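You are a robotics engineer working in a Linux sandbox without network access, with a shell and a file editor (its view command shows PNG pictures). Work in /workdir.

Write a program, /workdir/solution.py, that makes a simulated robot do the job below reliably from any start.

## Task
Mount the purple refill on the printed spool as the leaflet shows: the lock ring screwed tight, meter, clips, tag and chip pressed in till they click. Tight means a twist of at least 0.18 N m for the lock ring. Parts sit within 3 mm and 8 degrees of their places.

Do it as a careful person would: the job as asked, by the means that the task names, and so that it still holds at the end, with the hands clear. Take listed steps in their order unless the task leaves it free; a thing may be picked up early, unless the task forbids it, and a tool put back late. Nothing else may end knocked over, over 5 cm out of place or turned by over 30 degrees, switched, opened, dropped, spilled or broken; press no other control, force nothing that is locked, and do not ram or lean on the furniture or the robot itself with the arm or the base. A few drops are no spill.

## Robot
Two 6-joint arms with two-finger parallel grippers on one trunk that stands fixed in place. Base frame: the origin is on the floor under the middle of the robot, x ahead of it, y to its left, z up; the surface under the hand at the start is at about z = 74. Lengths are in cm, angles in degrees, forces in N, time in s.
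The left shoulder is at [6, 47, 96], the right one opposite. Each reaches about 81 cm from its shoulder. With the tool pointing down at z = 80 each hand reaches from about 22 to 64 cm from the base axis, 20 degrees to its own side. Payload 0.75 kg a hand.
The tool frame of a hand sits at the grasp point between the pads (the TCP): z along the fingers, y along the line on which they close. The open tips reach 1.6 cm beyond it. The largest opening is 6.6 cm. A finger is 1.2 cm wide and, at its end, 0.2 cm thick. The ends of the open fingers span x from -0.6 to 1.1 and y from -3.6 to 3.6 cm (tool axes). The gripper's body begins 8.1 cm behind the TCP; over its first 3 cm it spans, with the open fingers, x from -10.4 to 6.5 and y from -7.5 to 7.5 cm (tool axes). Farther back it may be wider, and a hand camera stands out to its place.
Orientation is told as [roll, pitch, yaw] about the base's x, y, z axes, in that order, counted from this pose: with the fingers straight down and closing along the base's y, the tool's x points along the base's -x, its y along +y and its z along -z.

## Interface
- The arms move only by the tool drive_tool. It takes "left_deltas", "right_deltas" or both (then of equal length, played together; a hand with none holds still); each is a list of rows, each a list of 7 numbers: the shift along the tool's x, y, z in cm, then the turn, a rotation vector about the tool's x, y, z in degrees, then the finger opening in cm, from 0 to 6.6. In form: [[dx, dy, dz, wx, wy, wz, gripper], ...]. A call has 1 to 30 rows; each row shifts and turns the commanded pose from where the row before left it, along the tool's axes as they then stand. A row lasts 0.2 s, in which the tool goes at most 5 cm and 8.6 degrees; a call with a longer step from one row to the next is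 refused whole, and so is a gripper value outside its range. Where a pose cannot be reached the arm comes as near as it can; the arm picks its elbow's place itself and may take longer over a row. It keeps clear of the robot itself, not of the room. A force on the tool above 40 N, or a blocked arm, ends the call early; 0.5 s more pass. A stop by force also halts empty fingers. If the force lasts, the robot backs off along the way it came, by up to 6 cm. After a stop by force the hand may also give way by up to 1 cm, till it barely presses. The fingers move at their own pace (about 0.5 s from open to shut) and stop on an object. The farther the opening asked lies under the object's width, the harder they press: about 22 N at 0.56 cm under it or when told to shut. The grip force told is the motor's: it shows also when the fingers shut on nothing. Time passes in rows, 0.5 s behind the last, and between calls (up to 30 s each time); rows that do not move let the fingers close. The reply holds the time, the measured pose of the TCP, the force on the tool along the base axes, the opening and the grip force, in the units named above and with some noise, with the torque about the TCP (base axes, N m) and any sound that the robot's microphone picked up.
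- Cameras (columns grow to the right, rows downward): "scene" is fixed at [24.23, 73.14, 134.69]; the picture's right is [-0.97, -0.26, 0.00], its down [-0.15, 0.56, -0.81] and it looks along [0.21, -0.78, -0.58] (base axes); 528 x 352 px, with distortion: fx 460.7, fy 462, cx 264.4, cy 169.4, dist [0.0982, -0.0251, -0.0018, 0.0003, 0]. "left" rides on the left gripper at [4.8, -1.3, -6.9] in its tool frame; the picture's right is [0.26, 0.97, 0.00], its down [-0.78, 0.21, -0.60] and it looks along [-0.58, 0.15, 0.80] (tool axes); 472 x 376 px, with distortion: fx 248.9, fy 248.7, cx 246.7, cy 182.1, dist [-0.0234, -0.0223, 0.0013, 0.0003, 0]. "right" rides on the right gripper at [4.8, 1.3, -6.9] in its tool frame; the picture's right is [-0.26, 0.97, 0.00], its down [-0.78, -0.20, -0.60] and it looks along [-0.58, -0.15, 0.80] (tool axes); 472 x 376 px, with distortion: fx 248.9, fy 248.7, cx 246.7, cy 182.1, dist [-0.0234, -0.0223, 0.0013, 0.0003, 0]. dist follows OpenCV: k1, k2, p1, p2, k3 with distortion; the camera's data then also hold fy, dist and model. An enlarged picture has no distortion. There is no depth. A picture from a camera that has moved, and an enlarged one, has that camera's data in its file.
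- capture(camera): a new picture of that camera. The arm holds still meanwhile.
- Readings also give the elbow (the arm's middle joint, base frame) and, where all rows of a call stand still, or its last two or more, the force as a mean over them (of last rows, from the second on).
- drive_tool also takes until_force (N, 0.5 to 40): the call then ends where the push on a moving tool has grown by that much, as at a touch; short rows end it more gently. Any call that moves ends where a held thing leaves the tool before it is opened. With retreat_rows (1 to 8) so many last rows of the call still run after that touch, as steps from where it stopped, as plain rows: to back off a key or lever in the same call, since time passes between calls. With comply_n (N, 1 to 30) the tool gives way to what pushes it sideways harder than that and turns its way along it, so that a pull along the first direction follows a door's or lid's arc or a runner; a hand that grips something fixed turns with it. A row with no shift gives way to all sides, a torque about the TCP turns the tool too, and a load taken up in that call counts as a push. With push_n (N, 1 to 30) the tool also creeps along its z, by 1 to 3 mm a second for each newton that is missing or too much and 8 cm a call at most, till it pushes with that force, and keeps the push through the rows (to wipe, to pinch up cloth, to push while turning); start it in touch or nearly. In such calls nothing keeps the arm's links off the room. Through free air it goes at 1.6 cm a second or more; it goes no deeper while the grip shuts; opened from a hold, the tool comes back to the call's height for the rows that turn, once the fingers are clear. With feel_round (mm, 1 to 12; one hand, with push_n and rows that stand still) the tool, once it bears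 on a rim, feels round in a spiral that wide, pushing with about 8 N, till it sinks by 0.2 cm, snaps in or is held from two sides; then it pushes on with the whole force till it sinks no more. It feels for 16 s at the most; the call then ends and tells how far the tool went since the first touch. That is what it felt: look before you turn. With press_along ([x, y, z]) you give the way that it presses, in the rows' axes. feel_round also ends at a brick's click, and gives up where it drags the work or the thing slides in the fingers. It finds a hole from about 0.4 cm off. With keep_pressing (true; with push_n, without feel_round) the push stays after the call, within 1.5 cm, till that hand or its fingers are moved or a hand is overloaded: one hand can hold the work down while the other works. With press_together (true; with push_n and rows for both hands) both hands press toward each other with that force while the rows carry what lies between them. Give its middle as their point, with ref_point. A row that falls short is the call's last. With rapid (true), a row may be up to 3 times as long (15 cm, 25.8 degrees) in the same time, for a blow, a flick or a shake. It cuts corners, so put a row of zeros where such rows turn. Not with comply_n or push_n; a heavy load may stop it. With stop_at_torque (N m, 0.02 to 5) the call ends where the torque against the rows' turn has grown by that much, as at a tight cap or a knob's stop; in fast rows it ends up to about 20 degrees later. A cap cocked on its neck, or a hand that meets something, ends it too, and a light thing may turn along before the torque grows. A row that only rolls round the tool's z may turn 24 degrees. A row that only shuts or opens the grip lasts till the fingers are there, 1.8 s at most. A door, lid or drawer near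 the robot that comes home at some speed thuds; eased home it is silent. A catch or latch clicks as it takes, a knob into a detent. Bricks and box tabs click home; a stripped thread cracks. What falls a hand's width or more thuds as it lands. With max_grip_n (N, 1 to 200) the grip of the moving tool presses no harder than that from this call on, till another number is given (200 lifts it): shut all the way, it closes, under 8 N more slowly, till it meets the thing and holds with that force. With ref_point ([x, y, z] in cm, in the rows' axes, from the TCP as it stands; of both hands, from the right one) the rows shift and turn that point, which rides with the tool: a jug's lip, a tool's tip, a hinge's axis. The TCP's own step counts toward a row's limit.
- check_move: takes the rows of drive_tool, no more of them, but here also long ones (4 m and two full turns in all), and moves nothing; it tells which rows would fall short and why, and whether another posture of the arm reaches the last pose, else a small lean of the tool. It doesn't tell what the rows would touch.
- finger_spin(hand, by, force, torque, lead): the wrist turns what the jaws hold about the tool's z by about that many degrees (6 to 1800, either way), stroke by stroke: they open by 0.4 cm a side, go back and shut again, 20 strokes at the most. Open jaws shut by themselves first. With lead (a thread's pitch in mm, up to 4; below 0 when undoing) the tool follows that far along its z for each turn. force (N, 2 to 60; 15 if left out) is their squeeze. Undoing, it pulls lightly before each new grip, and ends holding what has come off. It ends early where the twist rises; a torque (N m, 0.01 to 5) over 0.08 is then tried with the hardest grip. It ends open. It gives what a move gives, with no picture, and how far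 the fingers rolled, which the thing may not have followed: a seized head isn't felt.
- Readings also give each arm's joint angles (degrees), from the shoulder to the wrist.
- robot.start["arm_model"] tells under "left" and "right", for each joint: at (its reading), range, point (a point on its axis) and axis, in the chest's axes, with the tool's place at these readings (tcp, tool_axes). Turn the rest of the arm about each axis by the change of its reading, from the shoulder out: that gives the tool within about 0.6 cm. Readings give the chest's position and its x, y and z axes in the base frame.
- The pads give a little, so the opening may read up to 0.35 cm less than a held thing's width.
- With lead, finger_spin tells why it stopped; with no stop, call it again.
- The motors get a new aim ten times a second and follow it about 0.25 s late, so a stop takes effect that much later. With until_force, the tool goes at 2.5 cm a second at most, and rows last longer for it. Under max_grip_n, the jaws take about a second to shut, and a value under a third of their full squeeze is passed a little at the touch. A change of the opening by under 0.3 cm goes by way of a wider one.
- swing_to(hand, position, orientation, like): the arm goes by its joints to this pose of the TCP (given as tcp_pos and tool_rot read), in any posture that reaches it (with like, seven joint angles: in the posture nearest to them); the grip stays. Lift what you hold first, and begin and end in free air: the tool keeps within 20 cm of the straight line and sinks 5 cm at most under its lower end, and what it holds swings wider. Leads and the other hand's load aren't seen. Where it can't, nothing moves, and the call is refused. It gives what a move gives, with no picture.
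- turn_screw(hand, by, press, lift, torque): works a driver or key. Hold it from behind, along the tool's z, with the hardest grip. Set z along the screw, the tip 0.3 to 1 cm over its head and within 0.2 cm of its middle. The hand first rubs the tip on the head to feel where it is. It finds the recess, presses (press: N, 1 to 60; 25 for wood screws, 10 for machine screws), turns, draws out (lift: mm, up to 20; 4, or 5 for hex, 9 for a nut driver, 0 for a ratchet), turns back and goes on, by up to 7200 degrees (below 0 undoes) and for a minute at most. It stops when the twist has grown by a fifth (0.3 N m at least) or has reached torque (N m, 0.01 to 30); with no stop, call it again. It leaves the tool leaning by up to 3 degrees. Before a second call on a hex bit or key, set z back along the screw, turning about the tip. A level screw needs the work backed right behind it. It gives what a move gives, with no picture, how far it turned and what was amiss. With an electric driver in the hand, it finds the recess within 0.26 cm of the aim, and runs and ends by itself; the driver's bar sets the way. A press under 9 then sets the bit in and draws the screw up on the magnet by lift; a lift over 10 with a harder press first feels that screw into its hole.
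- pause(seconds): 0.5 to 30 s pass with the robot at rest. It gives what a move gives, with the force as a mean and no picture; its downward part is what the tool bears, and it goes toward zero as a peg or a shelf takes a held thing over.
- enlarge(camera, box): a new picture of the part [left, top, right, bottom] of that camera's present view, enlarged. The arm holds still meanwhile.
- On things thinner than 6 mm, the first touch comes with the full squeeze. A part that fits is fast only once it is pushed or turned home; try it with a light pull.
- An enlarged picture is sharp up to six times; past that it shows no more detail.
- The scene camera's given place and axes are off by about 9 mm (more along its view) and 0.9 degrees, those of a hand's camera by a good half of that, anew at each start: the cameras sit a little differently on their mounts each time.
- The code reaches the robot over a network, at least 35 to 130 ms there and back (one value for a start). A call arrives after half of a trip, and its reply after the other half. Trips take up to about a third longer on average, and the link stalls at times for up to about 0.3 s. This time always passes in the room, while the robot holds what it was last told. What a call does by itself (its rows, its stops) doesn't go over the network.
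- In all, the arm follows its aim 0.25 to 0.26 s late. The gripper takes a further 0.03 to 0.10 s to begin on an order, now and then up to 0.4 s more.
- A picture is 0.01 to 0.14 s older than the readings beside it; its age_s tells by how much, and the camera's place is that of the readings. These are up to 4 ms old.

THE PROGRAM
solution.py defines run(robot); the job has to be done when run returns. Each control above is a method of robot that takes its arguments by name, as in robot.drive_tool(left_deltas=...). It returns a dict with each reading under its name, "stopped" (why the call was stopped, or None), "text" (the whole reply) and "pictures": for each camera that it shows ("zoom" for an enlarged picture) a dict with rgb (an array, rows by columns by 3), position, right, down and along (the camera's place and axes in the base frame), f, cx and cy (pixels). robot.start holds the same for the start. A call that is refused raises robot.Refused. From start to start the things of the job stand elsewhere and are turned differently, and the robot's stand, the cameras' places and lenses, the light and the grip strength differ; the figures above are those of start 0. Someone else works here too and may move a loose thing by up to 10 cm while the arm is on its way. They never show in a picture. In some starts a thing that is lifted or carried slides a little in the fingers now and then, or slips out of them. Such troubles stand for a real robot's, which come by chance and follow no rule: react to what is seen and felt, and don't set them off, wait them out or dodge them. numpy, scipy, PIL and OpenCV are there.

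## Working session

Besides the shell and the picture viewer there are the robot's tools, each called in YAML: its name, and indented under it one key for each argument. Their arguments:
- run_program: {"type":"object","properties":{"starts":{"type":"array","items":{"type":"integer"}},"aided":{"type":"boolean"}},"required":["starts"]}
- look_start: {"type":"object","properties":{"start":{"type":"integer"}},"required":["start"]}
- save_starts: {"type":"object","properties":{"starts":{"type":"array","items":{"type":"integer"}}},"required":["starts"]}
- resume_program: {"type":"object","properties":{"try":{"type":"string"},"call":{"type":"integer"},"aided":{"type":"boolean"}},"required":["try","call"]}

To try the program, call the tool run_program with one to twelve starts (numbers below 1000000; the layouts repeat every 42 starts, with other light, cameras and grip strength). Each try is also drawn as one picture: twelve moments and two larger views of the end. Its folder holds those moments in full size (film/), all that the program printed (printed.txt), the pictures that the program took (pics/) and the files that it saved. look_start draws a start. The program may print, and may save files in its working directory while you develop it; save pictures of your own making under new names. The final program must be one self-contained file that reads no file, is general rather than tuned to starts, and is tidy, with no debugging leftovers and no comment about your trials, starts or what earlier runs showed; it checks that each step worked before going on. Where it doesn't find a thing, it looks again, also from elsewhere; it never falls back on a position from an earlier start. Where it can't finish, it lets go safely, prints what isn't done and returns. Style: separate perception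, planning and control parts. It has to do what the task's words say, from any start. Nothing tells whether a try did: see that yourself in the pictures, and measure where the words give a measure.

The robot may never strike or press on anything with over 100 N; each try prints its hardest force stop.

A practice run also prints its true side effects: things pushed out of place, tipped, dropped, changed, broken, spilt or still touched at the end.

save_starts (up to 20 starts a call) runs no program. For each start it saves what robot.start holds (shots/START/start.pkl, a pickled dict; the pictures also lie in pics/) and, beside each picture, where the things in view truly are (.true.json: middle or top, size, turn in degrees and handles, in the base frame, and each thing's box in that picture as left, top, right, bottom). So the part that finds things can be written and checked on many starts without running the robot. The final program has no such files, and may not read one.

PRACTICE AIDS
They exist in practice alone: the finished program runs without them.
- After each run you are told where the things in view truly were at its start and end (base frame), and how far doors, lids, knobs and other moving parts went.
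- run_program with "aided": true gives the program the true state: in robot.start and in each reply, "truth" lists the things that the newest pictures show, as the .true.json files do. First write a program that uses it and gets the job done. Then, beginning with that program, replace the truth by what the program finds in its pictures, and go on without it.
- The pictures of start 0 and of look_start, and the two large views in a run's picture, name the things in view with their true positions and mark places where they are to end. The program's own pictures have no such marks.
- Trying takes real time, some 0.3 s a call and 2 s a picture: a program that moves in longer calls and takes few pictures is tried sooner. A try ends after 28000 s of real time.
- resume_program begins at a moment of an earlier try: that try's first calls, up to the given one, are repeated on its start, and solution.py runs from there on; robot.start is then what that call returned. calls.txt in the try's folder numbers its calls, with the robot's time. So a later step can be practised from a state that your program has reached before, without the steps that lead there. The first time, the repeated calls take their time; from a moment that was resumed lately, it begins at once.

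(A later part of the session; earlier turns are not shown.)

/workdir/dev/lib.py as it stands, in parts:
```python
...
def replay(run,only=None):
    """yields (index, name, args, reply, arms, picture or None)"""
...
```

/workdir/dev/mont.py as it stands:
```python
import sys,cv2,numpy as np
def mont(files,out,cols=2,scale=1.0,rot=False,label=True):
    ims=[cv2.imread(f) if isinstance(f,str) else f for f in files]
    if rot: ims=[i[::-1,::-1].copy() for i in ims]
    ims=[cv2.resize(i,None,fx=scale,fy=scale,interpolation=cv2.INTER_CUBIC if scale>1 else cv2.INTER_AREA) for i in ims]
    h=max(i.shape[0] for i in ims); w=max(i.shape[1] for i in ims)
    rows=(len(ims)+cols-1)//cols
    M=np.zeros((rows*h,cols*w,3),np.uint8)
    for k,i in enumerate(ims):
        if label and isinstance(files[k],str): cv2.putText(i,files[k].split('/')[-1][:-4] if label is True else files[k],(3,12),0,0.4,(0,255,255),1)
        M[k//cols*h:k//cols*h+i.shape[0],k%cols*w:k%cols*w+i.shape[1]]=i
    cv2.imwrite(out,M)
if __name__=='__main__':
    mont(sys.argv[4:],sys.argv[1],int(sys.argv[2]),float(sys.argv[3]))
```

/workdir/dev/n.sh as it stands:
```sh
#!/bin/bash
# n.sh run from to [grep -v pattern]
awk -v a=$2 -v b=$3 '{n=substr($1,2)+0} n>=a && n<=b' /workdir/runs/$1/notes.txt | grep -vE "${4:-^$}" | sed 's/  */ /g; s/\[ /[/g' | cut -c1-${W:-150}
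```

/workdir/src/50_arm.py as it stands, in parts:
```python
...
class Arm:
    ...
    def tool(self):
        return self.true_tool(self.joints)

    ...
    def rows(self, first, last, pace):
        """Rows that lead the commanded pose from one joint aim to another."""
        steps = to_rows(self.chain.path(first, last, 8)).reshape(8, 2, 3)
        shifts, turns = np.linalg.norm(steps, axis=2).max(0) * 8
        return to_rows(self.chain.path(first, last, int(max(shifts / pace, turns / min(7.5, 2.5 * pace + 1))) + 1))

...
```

```bash
cd /workdir; dev/n.sh 025_start8 290 790 'identify|descend|check_hold|grab|put_down' | grep -E "locate hub|lower|PRINT|take|!!" | cut -c1-125 | head -40;  python dev/mont.py /tmp/m.jpg 3 0.9 runs/025_start8/o/{0201_locate,0225_locate,0228_follow,0233_follow,0249_follow}_hub.jpg runs/025_start8/o/0232_check_hold_flange.jpg
```

```text
#324 locate hub s0.78 c0.40 (36.26 3.30 73.95 y81.9 l0.1) T[-0.23 0.21 -0.05 y1 tilt0]
#328 take flange right final=True w=5.75 from (49.48 -7.26 76.07 y63.6 l18.0) to (36.11 3.19 80.69 y36.9 l17.9) t=398
#349 locate hub s0.38 c0.07 (36.19 3.28 73.85 y86.9 l0.0) T[-0.31 0.18 -0.15 y6 tilt0]
#349 PRINT Trouble with the flange: the hub is not where it was.
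#395 locate hub s0.83 c0.40 (36.17 3.32 74.00 y82.1 l0.3) T[-0.31 0.23 -0.00 y1 tilt0]
#398 take flange right final=True w=5.75 from (50.66 -9.15 76.03 y37.2 l10.0) to (36.18 3.32 80.70 y37.1 l9.7) t=473
#419 locate hub s0.82 c0.05 (36.29 3.27 73.83 y65.1 l0.0) T[-0.20 0.17 -0.17 y-16 tilt0]
#433 lower [2.1 1.95] -> 2.88 [0.15 0.2 0.74 -0.21 -0.2 ] F[0.4 1.4 0.2]
#434 !! drive_tool ['the right tool went since the first touch: [0.1, -0.2, -0.21]']
#435 lower [1.54 0.84 0.14 -0.1 ] -> 2.24 [0.37 0.18 0.87 -0.59 -0.42] F[-1.8 -4.6 11.6]
#445 lower [2.1 1.95] -> 2.83 [0.1 0.26 0.71 -0.56 0.22] F[0.7 3.6 -0.2]
#446 !! drive_tool ['the right tool went since the first touch: [-0.26, -0.15, -0.03]']
#458 lower [2.1 1.95] -> 3.23 [0.02 0.14 0.46 -0.07 -0.17] F[-0.7 -1. -0.9]
#459 !! drive_tool ['the right tool went since the first touch: [0.25, -0.19, -0.02]']
#460 PRINT Trouble with the flange: the flange does not go on.
#503 locate hub s0.74 c0.40 (35.52 2.02 74.02 y84.1 l0.3) T[-0.26 0.23 0.02 y1 tilt0]
#506 take flange right final=True w=5.75 from (50.77 -9.20 76.03 y19.8 l10.0) to (35.53 2.02 80.71 y39.1 l9.7) t=635
#527 locate hub s0.86 c0.04 (35.66 2.07 73.82 y67.1 l0.0) T[-0.14 0.27 -0.18 y-16 tilt0]
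#539 lower [2.1 1.95] -> 2.98 [0.1 0.23 0.79 -0.42 0.15] F[1.1 2.4 0.3]
#540 !! drive_tool ['the right tool went since the first touch: [-0.19, -0.42, -0.26]']
#553 lower [2.1 1.95] -> 2.58 [0.05 0.18 0.22 -0.29 0.15] F[-2.1 -5.2 -0.6]
#554 !! drive_tool ['the right tool went since the first touch: [0.78, -0.78, -0.02]']
#567 lower [2.1 1.95] -> 3.18 [0.18 0.3 0.97 -0.51 -0.1 ] F[0.3 0.5 0. ]
#568 !! drive_tool ['the right tool went since the first touch: [0.49, -0.84, -0.02]']
#569 PRINT Trouble with the flange: the flange does not go on.
#617 locate hub s0.78 c0.40 (35.45 1.09 74.04 y85.2 l0.3) T[-0.24 0.20 0.04 y0 tilt0]
#620 take flange right final=True w=5.75 from (51.70 -9.92 76.03 y21.9 l10.0) to (35.45 1.09 80.74 y40.2 l9.7) t=794
#637 locate hub s1.00 c0.03 (35.52 1.10 73.83 y78.2 l0.0) T[-0.18 0.20 -0.17 y-7 tilt0]
#651 lower [2.1 1.95] -> 2.82 [0.1 0.27 0.68 -0.42 0.13] F[0.9 1.7 -0.1]
#652 !! drive_tool ['the right tool went since the first touch: [-0.11, -0.66, -0.31]']
#653 lower [1.49 0.79 -0.1 ] -> 2.16 [0.12 -0.24 0.57 -0.26 -0.2 ] F[-4.2 -5. 10. ]
#661 lower [2.1 1.95] -> 3.25 [0.2 0.31 0.97 -0.71 0.15] F[2.1 1.5 -0.6]
#662 !! drive_tool ['the right tool went since the first touch: [0.66, -0.8, -0.07]']
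#672 lower [2.1 1.95] -> 3.12 [0.08 0.2 0.8 -0.39 -0.37] F[1.4 1.8 0.1]
#673 !! drive_tool ['the right tool went since the first touch: [0.51, -0.81, -0.07]']
#674 PRINT Trouble with the flange: the flange does not go on.
#720 locate hub s0.86 c0.40 (35.24 0.21 73.99 y81.8 l0.2) T[-0.26 0.21 -0.01 y1 tilt0]
#723 take flange right final=True w=5.75 from (50.68 -9.06 76.03 y32.6 l10.0) to (35.23 0.21 80.69 y36.8 l9.8) t=944
#743 locate hub s1.00 c0.03 (35.31 0.24 73.83 y69.8 l0.0) T[-0.19 0.24 -0.17 y-11 tilt0]
#758 lower [2.1 1.95] -> 2.29 [0.03 0.05 0.15 -0.07 0. ] F[-3.3 -4.3 7.5]
```

View /tmp/m.jpg

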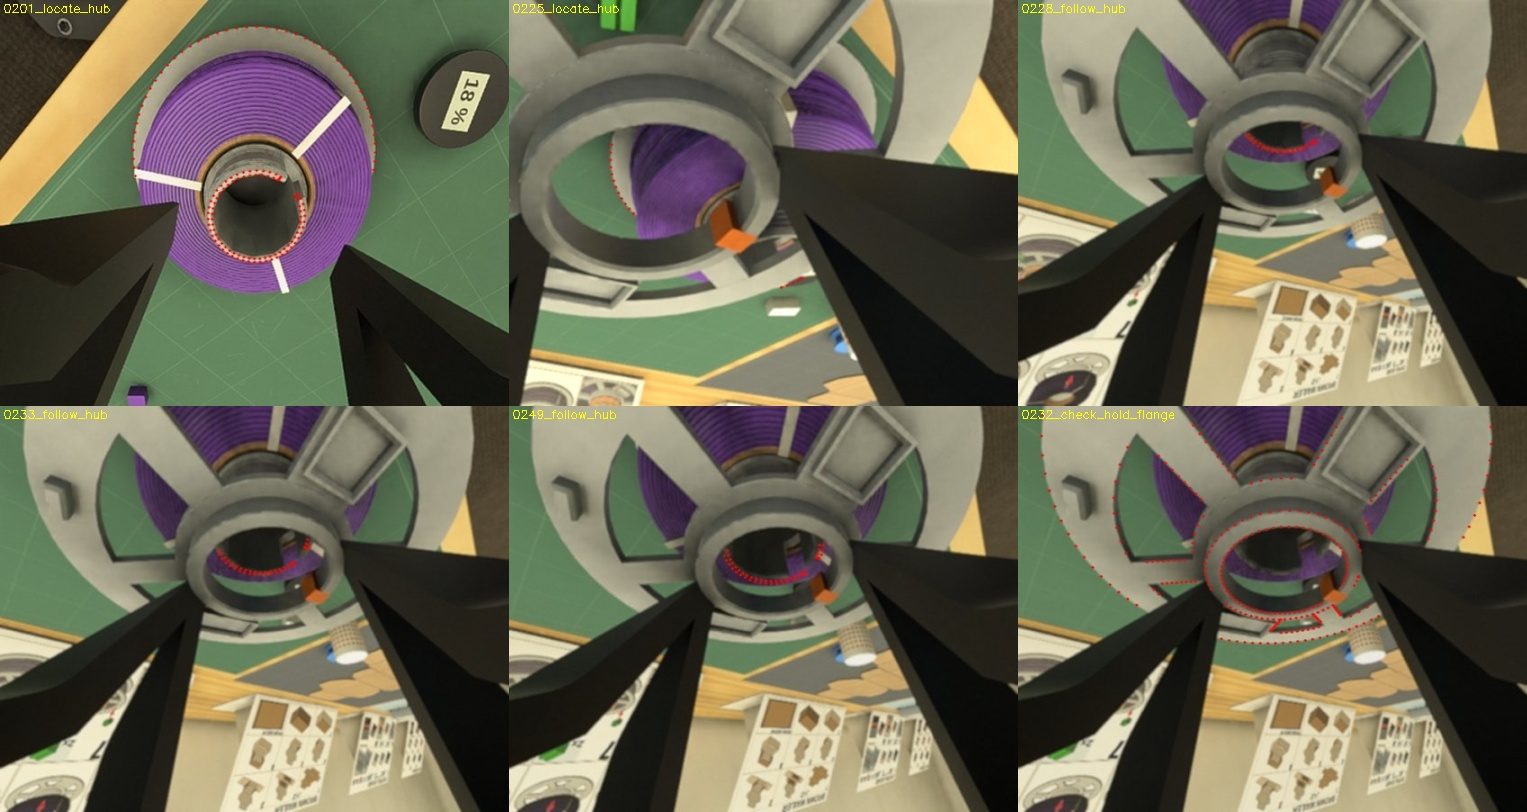

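```bash
cd /workdir; dev/n.sh 025_start8 419 460 'follow|check_hold'; cd dev; python - <<'E'
from lib import *
for i,n,k,r,arms,p in replay('025_start8',only=set(range(420,434))):
    if n=='drive_tool':
        a=arms['right']; rows=np.array(k['right_deltas'])
        print(i,len(rows),rows[:,:6].sum(0),a.tool[:3,3],np.degrees(a.joints),r['right_ft_force'])
E
```

```text
#419 locate hub s0.82 c0.05 (36.29 3.27 73.83 y65.1 l0.0) T[-0.20 0.17 -0.17 y-16 tilt0]
#425 descend [0. -0.03 -0.28 -0.39 0.24 0.04]
#432 descend [-0.07 0.04 -0.06 0.19 0.44 -0.14]
#433 lower [2.1 1.95] -> 2.88 [0.15 0.2 0.74 -0.21 -0.2 ] F[0.4 1.4 0.2]
#434 !! drive_tool ['the right tool went since the first touch: [0.1, -0.2, -0.21]']
#435 lower [1.54 0.84 0.14 -0.1 ] -> 2.24 [0.37 0.18 0.87 -0.59 -0.42] F[-1.8 -4.6 11.6]
#441 descend [-0.02 0. -0.52 -0.2 0.17 0.03]
#444 descend [-0.03 0. 0.23 -0.2 -0.04 -0. ]
#445 lower [2.1 1.95] -> 2.83 [0.1 0.26 0.71 -0.56 0.22] F[0.7 3.6 -0.2]
#446 !! drive_tool ['the right tool went since the first touch: [-0.26, -0.15, -0.03]']
#453 descend [-0.03 0.06 -0.95 -0.39 0.52 0.07]
#457 descend [-0.06 -0. -0. 0.29 0.09 -0.49]
#458 lower [2.1 1.95] -> 3.23 [0.02 0.14 0.46 -0.07 -0.17] F[-0.7 -1. -0.9]
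#459 !! drive_tool ['the right tool went since the first touch: [0.25, -0.19, -0.02]']
#460 PRINT Trouble with the flange: the flange does not go on.
#460 put_down (51.00 -9.00 73.84 y65.8 l0.0)
420 4 [-8.5   2.17  1.91  4.04 -0.41 16.63] [36.44  3.09 84.75] [61.63 49.63 52.98 -9.1  70.27 44.08] [-2.4, -4.9, 0.1]
423 2 [-0.21 -0.04  0.22 -0.59  0.14 -0.02] [36.56  3.34 84.21] [61.23 50.48 51.84 -8.82 70.44 43.65] [-1.1, -2.9, -0.5]
424 1 [ 0.12  0.03 -0.   -0.08  0.35 -0.13] [36.51  3.42 84.2 ] [61.21 50.48 51.85 -8.52 70.31 43.62] [0.3, 1.0, 0.7]
425 1 [ 0.1  -0.04 -0.    0.11  0.29 -0.2 ] [36.4   3.28 83.93] [61.21 50.47 52.35 -8.45 70.13 43.37] [-0.2, 0.6, 0.1]
428 2 [-0.09  0.17 -0.28 -0.61 -0.77  0.09] [36.46  3.41 83.88] [61.12 50.55 52.34 -8.16 69.67 42.9 ] [2.2, 4.6, -0.3]
429 1 [ 0.16 -0.06  0.34  0.21 -0.24  0.39] [36.51  3.24 83.55] [61.11 50.45 53.17 -8.56 68.99 43.53] [1.5, 3.3, -0.5]
430 1 [ 0.06  0.08 -0.   -0.22  0.17  0.03] [36.45  3.24 83.45] [61.15 50.52 53.22 -8.51 68.96 43.66] [2.1, 3.8, 0.2]
431 1 [ 0.01  0.06 -0.   -0.18  0.04 -0.06] [36.44  3.24 83.45] [61.16 50.51 53.25 -8.51 68.95 43.67] [1.0, 3.0, 0.2]
432 1 [ 0.01  0.06 -0.   -0.18  0.02 -0.06] [36.33  3.35 83.46] [61.16 50.52 53.2  -8.06 68.87 43.6 ] [1.6, 0.9, -0.2]
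433 3 [ 0.11 -0.04  0.84  0.29 -0.35 -0.22] [36.55  3.49 83.4 ] [61.15 50.47 53.52 -8.45 67.83 43.88] [0.4, 1.4, 0.2]
```

```bash
cd /workdir; W=135 dev/n.sh 025_start7 240 760 'identify|grab|put_down|follow|descend' | grep -vE "check_hold.*\[-?0\.0?[0-9]? -?0\.0?[0-9]? -?0\.0?[0-9]? -?0\.[0-9]* -?0\.[0-9]* " | head -64
```

```text
#244 lower [6.35 6.2 ] -> 6.21 [0.04 -0.05 0.23 0.09 0.19] F[0.1 1.8 -1.6]
#248 lower [5.51 4.81 4.11 3.8 ] -> 3.61 [-0.16 0.02 -0.15 0.23 0.2 ] F[-1.3 -0.7 -1.1]
#252 locate hub s0.76 c0.40 (42.95 -12.95 74.04 y-149.9 l0.4) T[0.27 -0.07 0.04 y0 tilt0]
#253 check_seat coil s0.65 c0.74 (43.00 -12.95 74.28 y15.1 l0.7) [0.04 0.01 -0.11 -0.16 0.46 0. ] T[0.32 -0.05 -0.12 y0 tilt0]
#253 PRINT Done: the coil.
#253 STEP the flange t=266
#255 take flange right final=True w=5.75 from (59.02 -19.02 76.07 y8.7 l10.0) to (42.96 -12.99 80.74 y-15.0 l9.7) t=266
#258 locate flange s0.88 c1.00 (59.16 -19.27 73.86 y-126.4 l0.3) T[0.26 -0.07 -0.14 y1 tilt0]
#261 locate flange s0.83 c0.81 (59.20 -19.28 73.83 y-126.3 l0.4) T[0.31 -0.08 -0.17 y1 tilt0]
#273 locate hub s0.93 c0.04 (43.00 -13.06 73.86 y-168.9 l0.0) T[0.30 -0.16 -0.14 y-19 tilt0]
#287 lower [2.1 1.95] -> 2.61 [0.05 0.02 0.1 0.11 -0.07] F[-2.1 -2.3 5.6]
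#288 !! drive_tool ['the right tool went since the first touch: [0.28, -0.19, -0.18]']
#304 lower [2.1 1.95] -> 2.63 [0.06 0.12 0.39 -0.18 0.58] F[-2.1 -3. 8.8]
#305 !! drive_tool ['the right tool went since the first touch: [0.1, 0.07, -0.19]']
#319 lower [2.1 1.95] -> 2.64 [0.09 0.12 0.26 -0.21 -0.07] F[-1.8 0. 8.3]
#320 !! drive_tool ['the right tool went since the first touch: [-0.43, -0.62, -0.23]']
#321 PRINT Trouble with the flange: the flange does not go on.
#335 locate flange s0.85 c0.81 (58.74 -18.37 73.85 y-168.7 l0.4) T[0.25 -0.07 -0.15 y0 tilt0]
#335 survey 
#370 locate hub s0.83 c0.40 (42.63 -12.55 74.05 y-142.0 l0.3) T[0.24 -0.07 0.05 y0 tilt0]
#372 take flange right final=True w=5.75 from (58.62 -18.14 76.07 y56.4 l10.0) to (42.65 -12.61 80.75 y83.0 l10.3) t=418
#374 locate flange s0.88 c1.00 (58.73 -18.40 73.86 y-168.7 l0.2) T[0.23 -0.10 -0.14 y0 tilt0]
#377 locate flange s0.85 c0.79 (58.79 -18.34 73.89 y-168.8 l0.3) T[0.29 -0.04 -0.11 y0 tilt0]
#384 check_hold flange s0.86 c0.69 (58.81 -18.14 73.84 y-169.0 l0.4) [0.09 0.15 -0.05 0.03 0.04 -0.27] T[0.31 -0.05 -0.16 y-0 tilt0] op
#392 locate hub s0.93 c0.08 (42.67 -12.57 73.97 y-157.0 l0.0) T[0.27 -0.07 -0.03 y-15 tilt0]
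#404 lower [2.1 1.95] -> 2.44 [0.14 0.28 0.69 -0.38 -0.19] F[-0.9 -1.5 12.9]
#405 !! drive_tool ['the right tool went since the first touch: [0.17, -0.07, -0.1]']
#407 check_hold flange s0.81 c0.69 (42.00 -12.25 81.19 y-156.0 l2.6) [-0. -0.02 0.01 -1.4 0.53 0.05] T[0.31 -0.13 0.49 y-0 tilt3] open 
#422 lower [2.1 1.95] -> 2.55 [0.18 0.19 0.52 -0.46 0.28] F[-1.6 -2.3 11.1]
#423 !! drive_tool ['the right tool went since the first touch: [0.28, -1.03, -0.2]']
#425 check_hold flange s0.85 c0.69 (41.97 -12.99 81.48 y-157.2 l0.4) [0.01 0.03 0.02 1.69 -0.81 0.1 ] T[0.28 -0.09 -0.02 y1 tilt0] open
#436 lower [2.1 1.95] -> 2.48 [0.21 0.24 0.71 -0.6 -0.26] F[-0.7 -0.9 15. ]
#437 !! drive_tool ['the right tool went since the first touch: [0.16, -0.94, -0.02]']
#438 PRINT Trouble with the flange: the flange does not go on.
#444 check_hold flange s0.70 c0.69 (58.57 -17.89 75.22 y-155.9 l2.6) [-0. -0.02 0.02 -1.75 0.56 -0.08] T[0.28 -0.07 0.42 y0 tilt3] open
#454 locate flange s0.82 c0.80 (58.95 -18.02 73.88 y-156.5 l0.3) T[0.25 -0.12 -0.12 y1 tilt0]
#454 survey 
#489 locate hub s0.79 c0.40 (42.52 -13.27 74.02 y-143.6 l0.4) T[0.24 -0.09 0.02 y0 tilt0]
#491 take flange right final=True w=5.75 from (58.79 -17.83 76.07 y68.6 l10.0) to (42.55 -13.32 80.72 y81.4 l10.2) t=564
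#493 locate flange s0.91 c1.00 (58.85 -18.04 73.86 y-156.4 l0.2) T[0.15 -0.14 -0.14 y1 tilt0]
#496 locate flange s0.81 c0.79 (58.94 -18.02 73.86 y-156.4 l0.3) T[0.24 -0.12 -0.14 y1 tilt0]
#507 !! drive_tool ['stopped in row 2 (right hand): the held thing left the tool; the commanded pose is now the measured one']
#507 PRINT Trouble with the flange: the flange slipped out of the fingers.
#507 survey 
#534 locate hub s0.76 c0.40 (42.51 -13.28 74.06 y-143.5 l0.4) T[0.23 -0.10 0.06 y0 tilt0]
#536 take flange right final=True w=5.75 from (57.34 -18.94 76.07 y-2.2 l10.0) to (42.52 -13.31 80.75 y-8.5 l9.7) t=604
#538 locate flange s0.88 c1.00 (57.50 -19.17 73.88 y-137.1 l0.3) T[0.21 -0.07 -0.12 y1 tilt0]
#541 locate flange s0.87 c0.81 (57.56 -19.19 73.88 y-137.1 l0.4) T[0.27 -0.09 -0.12 y1 tilt0]
#547 check_hold flange s0.77 c0.71 (57.69 -19.20 73.84 y-136.7 l0.4) [0.12 -0. -0.04 -0. 0.05 0.46] T[0.19 -0.11 -0.16 y0 tilt0] open 5
#555 locate hub s0.79 c0.09 (42.59 -13.28 73.93 y-160.5 l0.0) T[0.29 -0.08 -0.07 y-17 tilt0]
#568 lower [2.1 1.95] -> 2.77 [0.19 0.22 0.5 -0.52 0.28] F[-0.8 -1.9 10.1]
#569 !! drive_tool ['the right tool went since the first touch: [0.01, 0.09, -0.01]']
#571 check_hold flange s0.77 c0.72 (42.05 -13.32 81.12 y-160.7 l2.0) [-0.01 -0.01 -0.38 0.33 1.06 -0.13] T[0.27 -0.12 0.22 y0 tilt2] op
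#583 lower [2.1 1.95] -> 2.60 [0.09 0.06 0.22 -0.47 0.04] F[0.4 0.2 5.7]
#584 !! drive_tool ['the right tool went since the first touch: [0.06, -0.38, -0.58]', 'stopped in row 2 (right hand): it sank and bear
#585 lower [1.32 0.62 -0.1 ] -> 1.98 [0.26 -0.2 0.19 -0.76 -0.19] F[-4.1 -4.5 5.1]
#587 check_hold flange s0.75 c0.68 (41.91 -13.18 81.43 y-160.8 l19.9) [-0.3 0.12 0.03 7.11 18.08 -0.1 ] T[0.29 -0.15 3.13 y-2 tilt19] o
#599 lower [2.1 1.95] -> 2.60 [0.05 -0.04 -0.04 -0.03 0.16] F[-2.6 -1.4 7. ]
#600 !! drive_tool ['the right tool went since the first touch: [0.33, 0.94, -0.57]']
#601 lower [1.33 0.63 -0.1 ] -> 1.95 [0.46 0.91 0.58 -0.87 1.25] F[3.3 3.9 11.4]
#602 PRINT Trouble with the flange: the flange does not go on.
#608 check_hold flange s0.65 c0.66 (61.65 -17.57 75.52 y-160.7 l14.5) [-0.21 0.11 0.02 6.42 12.69 0.3 ] T[0.28 -0.03 2.22 y-1 tilt14] o
#616 locate flange s0.80 c0.79 (62.05 -17.98 73.84 y-161.1 l0.4) T[0.25 -0.08 -0.16 y-0 tilt0]
#616 survey 
```

```bash
cd /workdir && ls && wc -l src/*.py && cat src/15_constants.py src/25_models.py
```

```text
dev
pics
runs
shots
solution.py
src
start0
    7 src/00_head.py
  158 src/10_geometry.py
   18 src/15_constants.py
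  255 src/20_edges.py
  172 src/25_models.py
   93 src/27_finding.py
   66 src/30_calibration.py
  297 src/40_planning.py
  153 src/50_arm.py
  271 src/70_handling.py
  278 src/80_job.py
 1768 total


# ======================================================================
# The hand and the parts, measured in their own frames. A part's origin is
# the middle of its foot; the spool's x axis points through key and slot.
# ======================================================================

WIDE_OPEN = 6.6
TIP = np.array([0.2, 0.0, 1.6])
FINGER_FACES = np.array([[0, -1, -0.09, -0.12], [0, 0, 1, 1.66], [1, 0, 0.25, 1.17], [-1, 0, 0.36, 0.95], [0, 1, 0.45, 0.95]])
EDGE_STRENGTH = 3.0

PLATE_RADIUS, PLATE_HEIGHT = 6.97, 0.35
HUB_HEIGHT, SHOULDER_HEIGHT = 7.1, 4.6

FULL_SPAN = 60.58
TABLE, TRUNK_FRONT = 74.0, 14.0
NEAREST_LEAFLET, LEAFLET_SLOPE = 57.0, 0.36


# ======================================================================
# Perception: the parts' shapes.
# ======================================================================

@dataclass(frozen=True, eq=False)
class Grip:
    """Where the fingertips take a part: at these headings, this far above its foot and beside its axis."""
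    headings: tuple
    width: float
    height: float
    offset: float = 0.0
    steepest: float = 55


@dataclass(frozen=True, eq=False)
class Mark:
    """Seen from above at this height, one circle is richer in a colour than another, by this contrast at least."""
    colour: Callable
    height: float
    rich: float
    poor: float
    contrast: float


@dataclass(frozen=True, eq=False)
class Part:
    name: str
    edges: Callable          # the eye's place -> [(colour channel, edge)]
    body: tuple = ()         # tubes (inner radius, outer radius, foot, top); all but the first may hide its edges
    symmetry: int = 360      # the turn after which it looks the same; 0 if it is round
    mark: Mark = None
    grips: tuple = ()

    @property
    def radius(self):
        return max(tube[1] for tube in self.body)

    @property
    def height(self):
        return max(tube[3] for tube in self.body)


def plate_edges():
    z, edges = PLATE_HEIGHT, [arc(PLATE_RADIUS, PLATE_HEIGHT, count=90)]
    for start, end in ((-22, 22), (38, 72), (108, 142), (158, 202), (218, 245), (295, 322)):
        edges += [flipped(arc(5.57, z, start, end, 8)), arc(3.39, z, start + 5, end - 5, 5)]
    for angle, half in ((30, 0.6), (90, 1.1), (150, 0.6), (210, 0.6), (270, 1.8), (330, 0.6)):
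        sides = np.r_[line([3.45, -half, z], [5.2, -half, z]), line([5.2, half, z], [3.45, half, z])]
        edges.append(placed(turn("z", angle), sides))
    return np.concatenate(edges)


def neck_edges():
    z = HUB_HEIGHT
    slot = np.r_[line([1.88, 0.54, z], [2.12, 0.54, z], 5), line([2.12, -0.54, z], [1.88, -0.54, z], 5)]
    return np.r_[arc(2.17, z, 17, 343, 44), flipped(arc(1.99, z, 18, 342, 44)), slot]


def lobed_edge(z, count=96):
    edge = arc(1, z, count=count)
    angle = 12 * np.arctan2(edge[:, 1], edge[:, 0])[:, None]
    outward, along = edge[:, :3] * [1, 1, 0], edge[:, 3:]
    return np.c_[outward * (2.88 + 0.082 * np.cos(angle)) + [0, 0, z], along - 0.34 * np.sin(angle) * outward]


def fixed_edges(*edges):
    return lambda eye: edges


def block_edges(top_colour, side_colour, half_x, half_y, top, foot):
    upper, lower = rectangle(half_x, half_y, top, 12), rectangle(half_x, half_y, foot, 12)
    return lambda eye: [(top_colour, far_side(upper, eye)), (any_colour, near_side(upper, eye)),
                        (side_colour, near_side(lower, eye))]


def near_side(edge, eye):
    return edge[facing(edge, eye)]


def far_side(edge, eye):
    return edge[~facing(edge, eye)]


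def coil_edges(eye):
    return [(violet, far_side(arc(5.79, 4.13, count=90), eye)), (warm, np.r_[arc(3.0, 4.13), flipped(arc(2.69, 4.13))])]


def pod_edges(eye):
    return [(pale, np.r_[arc(1.85, 5.57), near_side(arc(1.85, 0.1), eye)])]


def meter_edges(eye):
    return [(pale, rectangle(1.3, 0.7, 1.73, 14)), (black, far_side(arc(2.23, 1.64, count=80), eye))]


def against_anything(part):
    """The part's shape for any light and background: its edges may step either way."""
    return replace(part, edges=lambda eye: [(any_colour, edge) for _, edge in part.edges(eye)])


def fingertips(opening):
    """The inner edges of both fingertips, about the middle between them."""
    y = opening / 2
    edge = np.r_[line([-1.2, -y - 0.19, -2], [-0.5, -y, 0], 20), line([-0.5, -y, 0], [0.5, -y, 0], 20)]
    return Part("fingers", fixed_edges((dark, np.r_[edge, flipped(edge * [1, -1, 1, 1, -1, 1])])))


ANY_WAY, ALONG, ACROSS = tuple(range(0, 360, 15)), (0, 180), (90, 270)
PLATE_MARK = Mark(pale, PLATE_HEIGHT, 6.3, 7.7, 0.2)

HUB = Part("hub", fixed_edges((pale, np.r_[plate_edges(), neck_edges()])),
           ((0, PLATE_RADIUS, 0, PLATE_HEIGHT), (1.9, 2.53, 0, SHOULDER_HEIGHT), (2.0, 2.2, 0, HUB_HEIGHT)),
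           360, PLATE_MARK, (Grip(tuple(h for h in ANY_WAY if abs(wrap(h - 90, 180)) > 35), 4.45, 5.4),))
COIL = Part("coil", coil_edges, ((2.7, 5.8, 0, 4.2),), 0, Mark(violet, 4.13, 4.3, 2.0, 0.45),
            (Grip(ANY_WAY, 3.1, 3.2, 4.25, 33), Grip(ANY_WAY, 3.1, 3.2, -4.25, 33)))
FLANGE = Part("flange", fixed_edges((pale, np.r_[plate_edges(), arc(2.87, 1.09, 15, 345),
                                                 flipped(arc(2.345, 1.09, 15, 345))])),
              ((2.35, PLATE_RADIUS, 0, PLATE_HEIGHT), (2.35, 2.87, 0, 1.15)),
              360, PLATE_MARK, (Grip(tuple(h for h in ANY_WAY if abs(wrap(h, 180)) > 35), 5.75, 0.5),))
RING = Part("lock ring", fixed_edges((warm, np.r_[lobed_edge(1.17), flipped(arc(2.31, 1.12))])),
            ((2.3, 2.85, 0, 1.2),), 30, Mark(warm, 1.15, 2.6, 1.0, 0.4), (Grip(ANY_WAY[::2], 5.9, 0.4),))
POD = Part("pod", pod_edges, ((0, 1.85, 0, 5.7),), 0, Mark(pale, 5.6, 1.2, 2.5, 0.35), (Grip(ANY_WAY, 3.7, 4.6),))
METER = Part("meter", meter_edges, ((0, 2.25, 0, 1.7),), 180, Mark(pale, 1.7, 0.45, 1.85, 0.4),
             (Grip(ANY_WAY, 4.5, 1.15),))
CLIP = Part("clip", block_edges(green, green, 0.595, 0.99, 1.27, 0), ((0, 1.1, 0, 1.3),), 180,
            Mark(green, 1.2, 0.45, 2.0, 0.21), (Grip(ALONG, 2.0, 0.5), Grip(ACROSS, 1.2, 0.5)))
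TAG = Part("tag", block_edges(pale, any_colour, 1.3, 0.7, 1.21, 0.1), ((0, 1.4, 0, 1.2),), 180,
           Mark(pale, 1.2, 0.45, 2.0, 0.45), (Grip(ALONG, 1.4, 0.6), Grip(ACROSS, 2.6, 0.6)))
CHIP = Part("chip", block_edges(violet, violet, 0.7, 0.7, 1.19, 0.08), ((0, 0.9, 0, 1.2),), 90,
            Mark(violet, 1.2, 0.35, 2.0, 0.35), (Grip(ALONG + ACROSS, 1.4, 0.6),))
LOOK_ALIKE = {HUB: FLANGE, FLANGE: HUB, METER: TAG, TAG: METER}


@dataclass(frozen=True, eq=False)
class Seat:
    """Where a part belongs on another. It meets that one `entry` over the seat and is let go `end` over it."""
    part: Part
    base: Part
    origin: tuple
    entry: float
    end: float = 0.0
    clicks: bool = False

    def poses(self):
        return [upright(*self.origin, yaw) for yaw in range(0, 360, self.part.symmetry or 15)]


SEATS = (
    Seat(COIL, HUB, (0, 0, PLATE_HEIGHT), 6.75, 3.8),
    Seat(FLANGE, HUB, (0, 0, SHOULDER_HEIGHT), 2.5, -0.1),
    Seat(RING, HUB, (0, 0, 5.85), 1.25, 0.7),
    Seat(POD, HUB, (0, 0, 0.4), 6.7, 2.4),
    Seat(METER, FLANGE, (0, 0, 1.65), 0.85, clicks=True),
    Seat(CLIP, FLANGE, (6.29, 0, 0.39), 0.53, clicks=True),
    Seat(CLIP, FLANGE, (-6.29, 0, 0.39), 0.53, clicks=True),
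    Seat(TAG, FLANGE, (0, -4.57, 0.42), 0.4, clicks=True),
    Seat(CHIP, FLANGE, (0, 4.59, 0.42), 0.4, clicks=True),
)


@dataclass(eq=False)
class Thing:
    """A part where it was last seen, and how far over the table its foot is."""
    part: Part
    place: np.ndarray = None
    level: float = 0.0

    @property
    def middle(self):
        return apply(self.place, [0, 0, self.part.height / 2])
```

```bash
cd /workdir && cat src/70_handling.py
```

```text
# ======================================================================
# Control: taking, carrying and fitting one part, guided by the hand's camera.
# ======================================================================

class Trouble(Exception):
    """Something did not go as planned."""


class Hand:
    """What one hand does with the parts."""

    TIGHT = 0.33

    def __init__(self, arm, layout):
        self.arm, self.layout = arm, layout
        self.held, self.grip, self.hold = None, None, None

    # Moving

    def go(self, tool, pace=4.0, eager=1.0):
        self.check(self.arm.move(tool, pace, eager))
        if np.abs(difference(tool, self.arm.tool) * Chain.LEVER).max() > 2.5:
            raise Trouble("the hand did not get where it was sent")

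    def check(self, stopped):
        """After a move: make sure that it ran to its end, and that the load is still in the fingers."""
        if self.held:
            if self.arm.squeeze < 5:
                self.arm.set_grip(0)
            if self.arm.opening < self.grip.width - 0.6:
                name, self.held = self.held.part.name, None
                raise Trouble(f"the {name} slipped out of the fingers")
            self.held.place = self.arm.tool @ self.hold
        if stopped:
            raise Trouble(stopped)

    def travel(self, goal):
        """Go to a tool pose, over the things on the table."""
        for tool in way(self.layout, self.arm, goal, self.held):
            if np.abs(difference(tool, self.arm.tool) * Chain.LEVER).max() > 0.7 or self.arm.grip > self.arm.opening + 1:
                self.go(tool, 3.0 if self.held else 4.0)

    def rise(self, height):
        self.go(drawn_in(self.arm, shift(z=height) @ self.arm.tool), 1.0)

    def park(self):
        side = np.sign(self.arm.chain.shoulder[1])
        parked = shift(28, 38 * side, self.layout.table + 26) @ tool_down(-20 * side)
        if np.linalg.norm(difference(parked, self.arm.tool)) > 3:
            self.travel(parked)

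    def descend(self, goal, point, tolerance=0.12):
        """Come down to a tool pose without overshooting it, and bring a point of the tool exactly into line."""
        arm = self.arm
        self.go(shift(z=np.clip((arm.tool[2, 3] - goal[2, 3]) / 3, 0, 0.6)) @ goal, 0.6, eager=0.5)
        for _ in range(3):
            if arm.tool[2, 3] > goal[2, 3] + tolerance:
                self.go(goal, 0.4, eager=0)
        for _ in range(3):
            now = apply(arm.tool, point)
            step = np.r_[(apply(goal, point) - now)[:2], difference(goal, arm.tool)[5]]
            if np.hypot(*step[:2]) < 0.07 and abs(step[2]) < np.radians(0.8):
                break
            self.check(arm.trim(now, 0.8 * step))

    # Looking

    def picture_of(self, thing, margin):
        picture = self.arm.photograph(thing.middle, thing.part.radius + margin)
        return picture.behind([other for other in self.layout.things if other is not thing])

    def locate(self, thing, reach, swing=15):
        """Correct a thing's place from a picture; it may be this far and this much turned from where it was."""
        picture = self.picture_of(thing, reach + 0.3)
        if lean_of(thing.place) < 3:
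            fit = find_upright(picture, thing.part, thing.place, self.layout.table + thing.level, reach, swing)
        else:
            fit = find_free(picture, thing.part, thing.place, reach, swing)
        if fit.support < 0.5:
            raise Trouble(f"the {thing.part.name} is not where it was")
        self.layout.move(thing, fit.place)

    def look_at(self, thing, heading=None):
        tool = choose_view(self.layout, self.arm, thing, heading)
        if tool is None:
            raise Trouble(f"there is no way to look at the {thing.part.name}")
        self.travel(tool)

    def inspect_spool(self, swing=15):
        face = self.layout.mounted(HUB, FLANGE)
        self.look_at(face)
        self.locate(face, 2.0, swing)

    def follow(self, base):
        """Correct the place of the part that the held one goes on, from what shows of it."""
        face = self.layout.mounted(HUB, FLANGE)
        for thing in {face: None, base: None}:
            fit = refine(self.picture_of(thing, 0.6), thing.part, thing.place, doubt(thing.part, 0.15, 0.05, 0.2, 0.7))
            if fit.support > 0.35 and thing is face:
                self.layout.move(face, fit.place)
            elif fit.support > 0.35:
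                thing.place = fit.place

    def check_hold(self):
        """Correct the held part's pose in the hand from a picture; it may have slid or swung in the fingers."""
        thing, arm = self.held, self.arm
        fit = find_held(arm.photograph(thing.middle, thing.part.radius + 1.0), thing.part, arm.tool, self.hold)
        if fit.support > 0.35:
            thing.place, self.hold = fit.place, inverse(arm.tool) @ fit.place

    def check_seat(self, thing, seat, within):
        """Make sure that a thing sits on its seat, a pose in the base frame."""
        picture = self.picture_of(thing, 1.5)
        fit = refine(picture, thing.part, seat, doubt(thing.part, 0.2, 0.3, 2, 4))
        off = to_twist(inverse(seat) @ fit.place)
        if fit.support < 0.4 or np.abs(off[:3]).max() > within or np.degrees(np.abs(off[3:])).max() > 7:
            raise Trouble(f"the {thing.part.name} is not on its seat")
        return fit.place

    # Taking and letting go

    def grab(self, thing, grip, grasp):
        """Come down on a thing from just over it, and shut the fingers."""
        arm = self.arm
        arm.grip = opening_for(grip)
        self.travel(shift(z=thing.part.height - grip.height + 1.2) @ thing.place @ grasp)
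        self.locate(thing, 0.7)
        self.descend(thing.place @ grasp, TIP)
        arm.set_grip(0)
        if not -0.5 < arm.opening - grip.width < 0.35:
            self.layout.shunned.append((arm, arm.tool, 3))
            arm.set_grip(opening_for(grip))
            raise Trouble(f"the fingers did not get hold of the {thing.part.name}")
        self.held, self.grip, self.hold = thing, grip, inverse(arm.tool) @ thing.place
        self.hold[1, 3] = inverse(grasp)[1, 3]
        thing.place = arm.tool @ self.hold

    def take(self, thing, transfer):
        tool = thing.place @ transfer.grasp
        self.arm.grip = WIDE_OPEN
        self.look_at(thing, np.degrees(np.arctan2(-tool[0, 1], tool[1, 1])))
        self.locate(thing, 1.5)
        self.grab(thing, transfer.grip, transfer.grasp)
        self.check_hold()
        self.rise(2)
        self.check_hold()

    def release(self):
        """Open the fingers, and lift them clear of the part."""
        part, grip, self.held = self.held.part, self.grip, None
        self.arm.set_grip(min(grip.width + 1.0, WIDE_OPEN))
        self.rise(part.height - grip.height + 2)

    def put_down(self, place):
        thing = self.held
        self.travel(shift(z=1.6) @ place @ inverse(self.hold))
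        self.check_hold()
        self.descend(shift(z=-0.05) @ place @ inverse(self.hold), self.hold[:3, 3])
        thing.place, thing.level = place, 0.0
        self.release()
        self.locate(thing, 1.0)

    # Fitting

    def height_over(self, base, pose_on_base):
        return (inverse(base.place @ pose_on_base) @ self.held.place)[2, 3]

    def over(self, base, pose_on_base, height):
        """The tool pose that has the held part this high over its pose on the base."""
        return base.place @ shift(z=height) @ pose_on_base @ inverse(self.hold)

    def approach(self, base, pose_on_base, height):
        """Carry the held part to this height over its seat, and make sure that the spool is still there."""
        face, hover = self.layout.mounted(HUB, FLANGE), self.over(base, pose_on_base, height)
        self.travel(choose_peek(self.layout, self.arm, hover, self.held, face) if face.part is HUB else hover)
        self.locate(face, 1.5)
        self.travel(self.over(base, pose_on_base, height))

    def align(self, base, pose_on_base, height):
        """Bring the held part to this height over its seat, and exactly in line with it."""
        for extra in (0.7, 0):
            self.check_hold()
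            self.follow(base)
            self.descend(self.over(base, pose_on_base, height + extra), self.hold[:3, 3], 0.3 + extra)

    def lower(self, base, pose_on_base, heights):
        """Lower the held part through these heights, until it is held up; returns the height that it got to."""
        for height in heights:
            self.go(self.over(base, pose_on_base, height), 0.3, eager=0)
            if self.height_over(base, pose_on_base) > height + 0.45:
                break
        return self.height_over(base, pose_on_base)

    def slide_on(self, seat, base, pose_on_base):
        """Lower the held part onto or into the hub; returns whether it went down as far as it should."""
        height = self.lower(base, pose_on_base, [seat.entry - 0.4, seat.entry - 0.55])
        if seat.entry - seat.end < 1:
            return height < seat.entry + 0.2
        if height > seat.entry - 0.25:
            self.arm.feel_round(4, 6)
            self.check(None)
            height = self.height_over(base, pose_on_base)
        if height < seat.entry - 0.25:
            height = self.lower(base, pose_on_base, [*np.arange(height - 0.7, seat.end + 0.2, -0.7), seat.end])
        return height < seat.end + 0.45

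    def press(self, forces, clicks):
        """Press down harder and harder until there is one more click than these; returns whether there was."""
        rest = self.arm.aim
        for force in forces:
            if self.arm.clicks == clicks:
                self.check(self.arm.lean(force, rest))
        if self.arm.aim is not rest:
            self.check(self.arm.steer([rest], 0.3))
        return self.arm.clicks > clicks

    def push_home(self, thing, clicks):
        """Press on a part with the shut fingertips; returns whether it clicked."""
        arm = self.arm
        arm.set_grip(0)
        touch = shift(*apply(thing.place, [0, 0, thing.part.height + 0.1]) - apply(arm.tool, TIP)) @ arm.tool
        self.descend(shift(z=0.8) @ touch, TIP, 0.4)
        self.go(touch, 0.3, eager=0)
        clicked = self.press((8, 14, 20, 27), clicks)
        self.rise(3)
        return clicked

    def mount(self, seat, base, pose_on_base):
        """Put the held part on its seat and let go of it; a part that clicks is pressed until it does."""
        thing, clicks = self.held, self.arm.clicks
        self.approach(base, pose_on_base, seat.entry + 1.6)
        for _ in range(3):
            self.align(base, pose_on_base, seat.entry + 0.5)
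            if seat.clicks:
                self.lower(base, pose_on_base, [seat.entry, seat.entry / 3, 0])
                done = self.press((6, 11, 16, 22), clicks)
                if not done:
                    self.check_hold()
            else:
                done = self.slide_on(seat, base, pose_on_base)
            if done or seat.clicks and self.height_over(base, pose_on_base) < seat.entry - 0.15:
                self.release()
                if done or self.push_home(thing, clicks):
                    return
                break
            self.go(self.over(base, pose_on_base, seat.entry + 1.4), 0.5)
        raise Trouble(f"the {thing.part.name} does not go on")

    # Screwing

    def turn_ring(self, ring):
        """Take the ring anew and screw it down as far as the wrist turns; returns whether it is tight."""
        arm, grip = self.arm, RING.grips[0]
        ring.place = upright(*ring.place[:3, 3], yaw_of(ring.place))
        heading = round(wrap(outward(arm, ring.middle) + 140 - yaw_of(ring.place)) / 30) * 30
        self.grab(ring, grip, grasp_pose(RING, grip, heading, 0) @ shift(x=TIP[0]))
        clockwise = -np.sign(arm.chain.axes[5, 2])
        rest, push, twists = arm.aim.copy(), 4, [0, 0]
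        self.check(arm.lean(push, rest))
        while min(twists[-2:]) < self.TIGHT and rest[5] * clockwise < np.radians(135):
            rest[5] += clockwise * np.radians(15 if twists[-1] > 0.12 else 30)
            self.check(arm.lean(push, rest, 3.0))
            twists.append(arm.twist)
            if 0.12 < arm.twist < self.TIGHT + 0.03:
                push = min(push + 4, 24)
        rest[5] = arm.joints[5]
        self.check(arm.steer([rest], 0.5))
        self.release()
        return min(twists[-2:]) >= self.TIGHT
```

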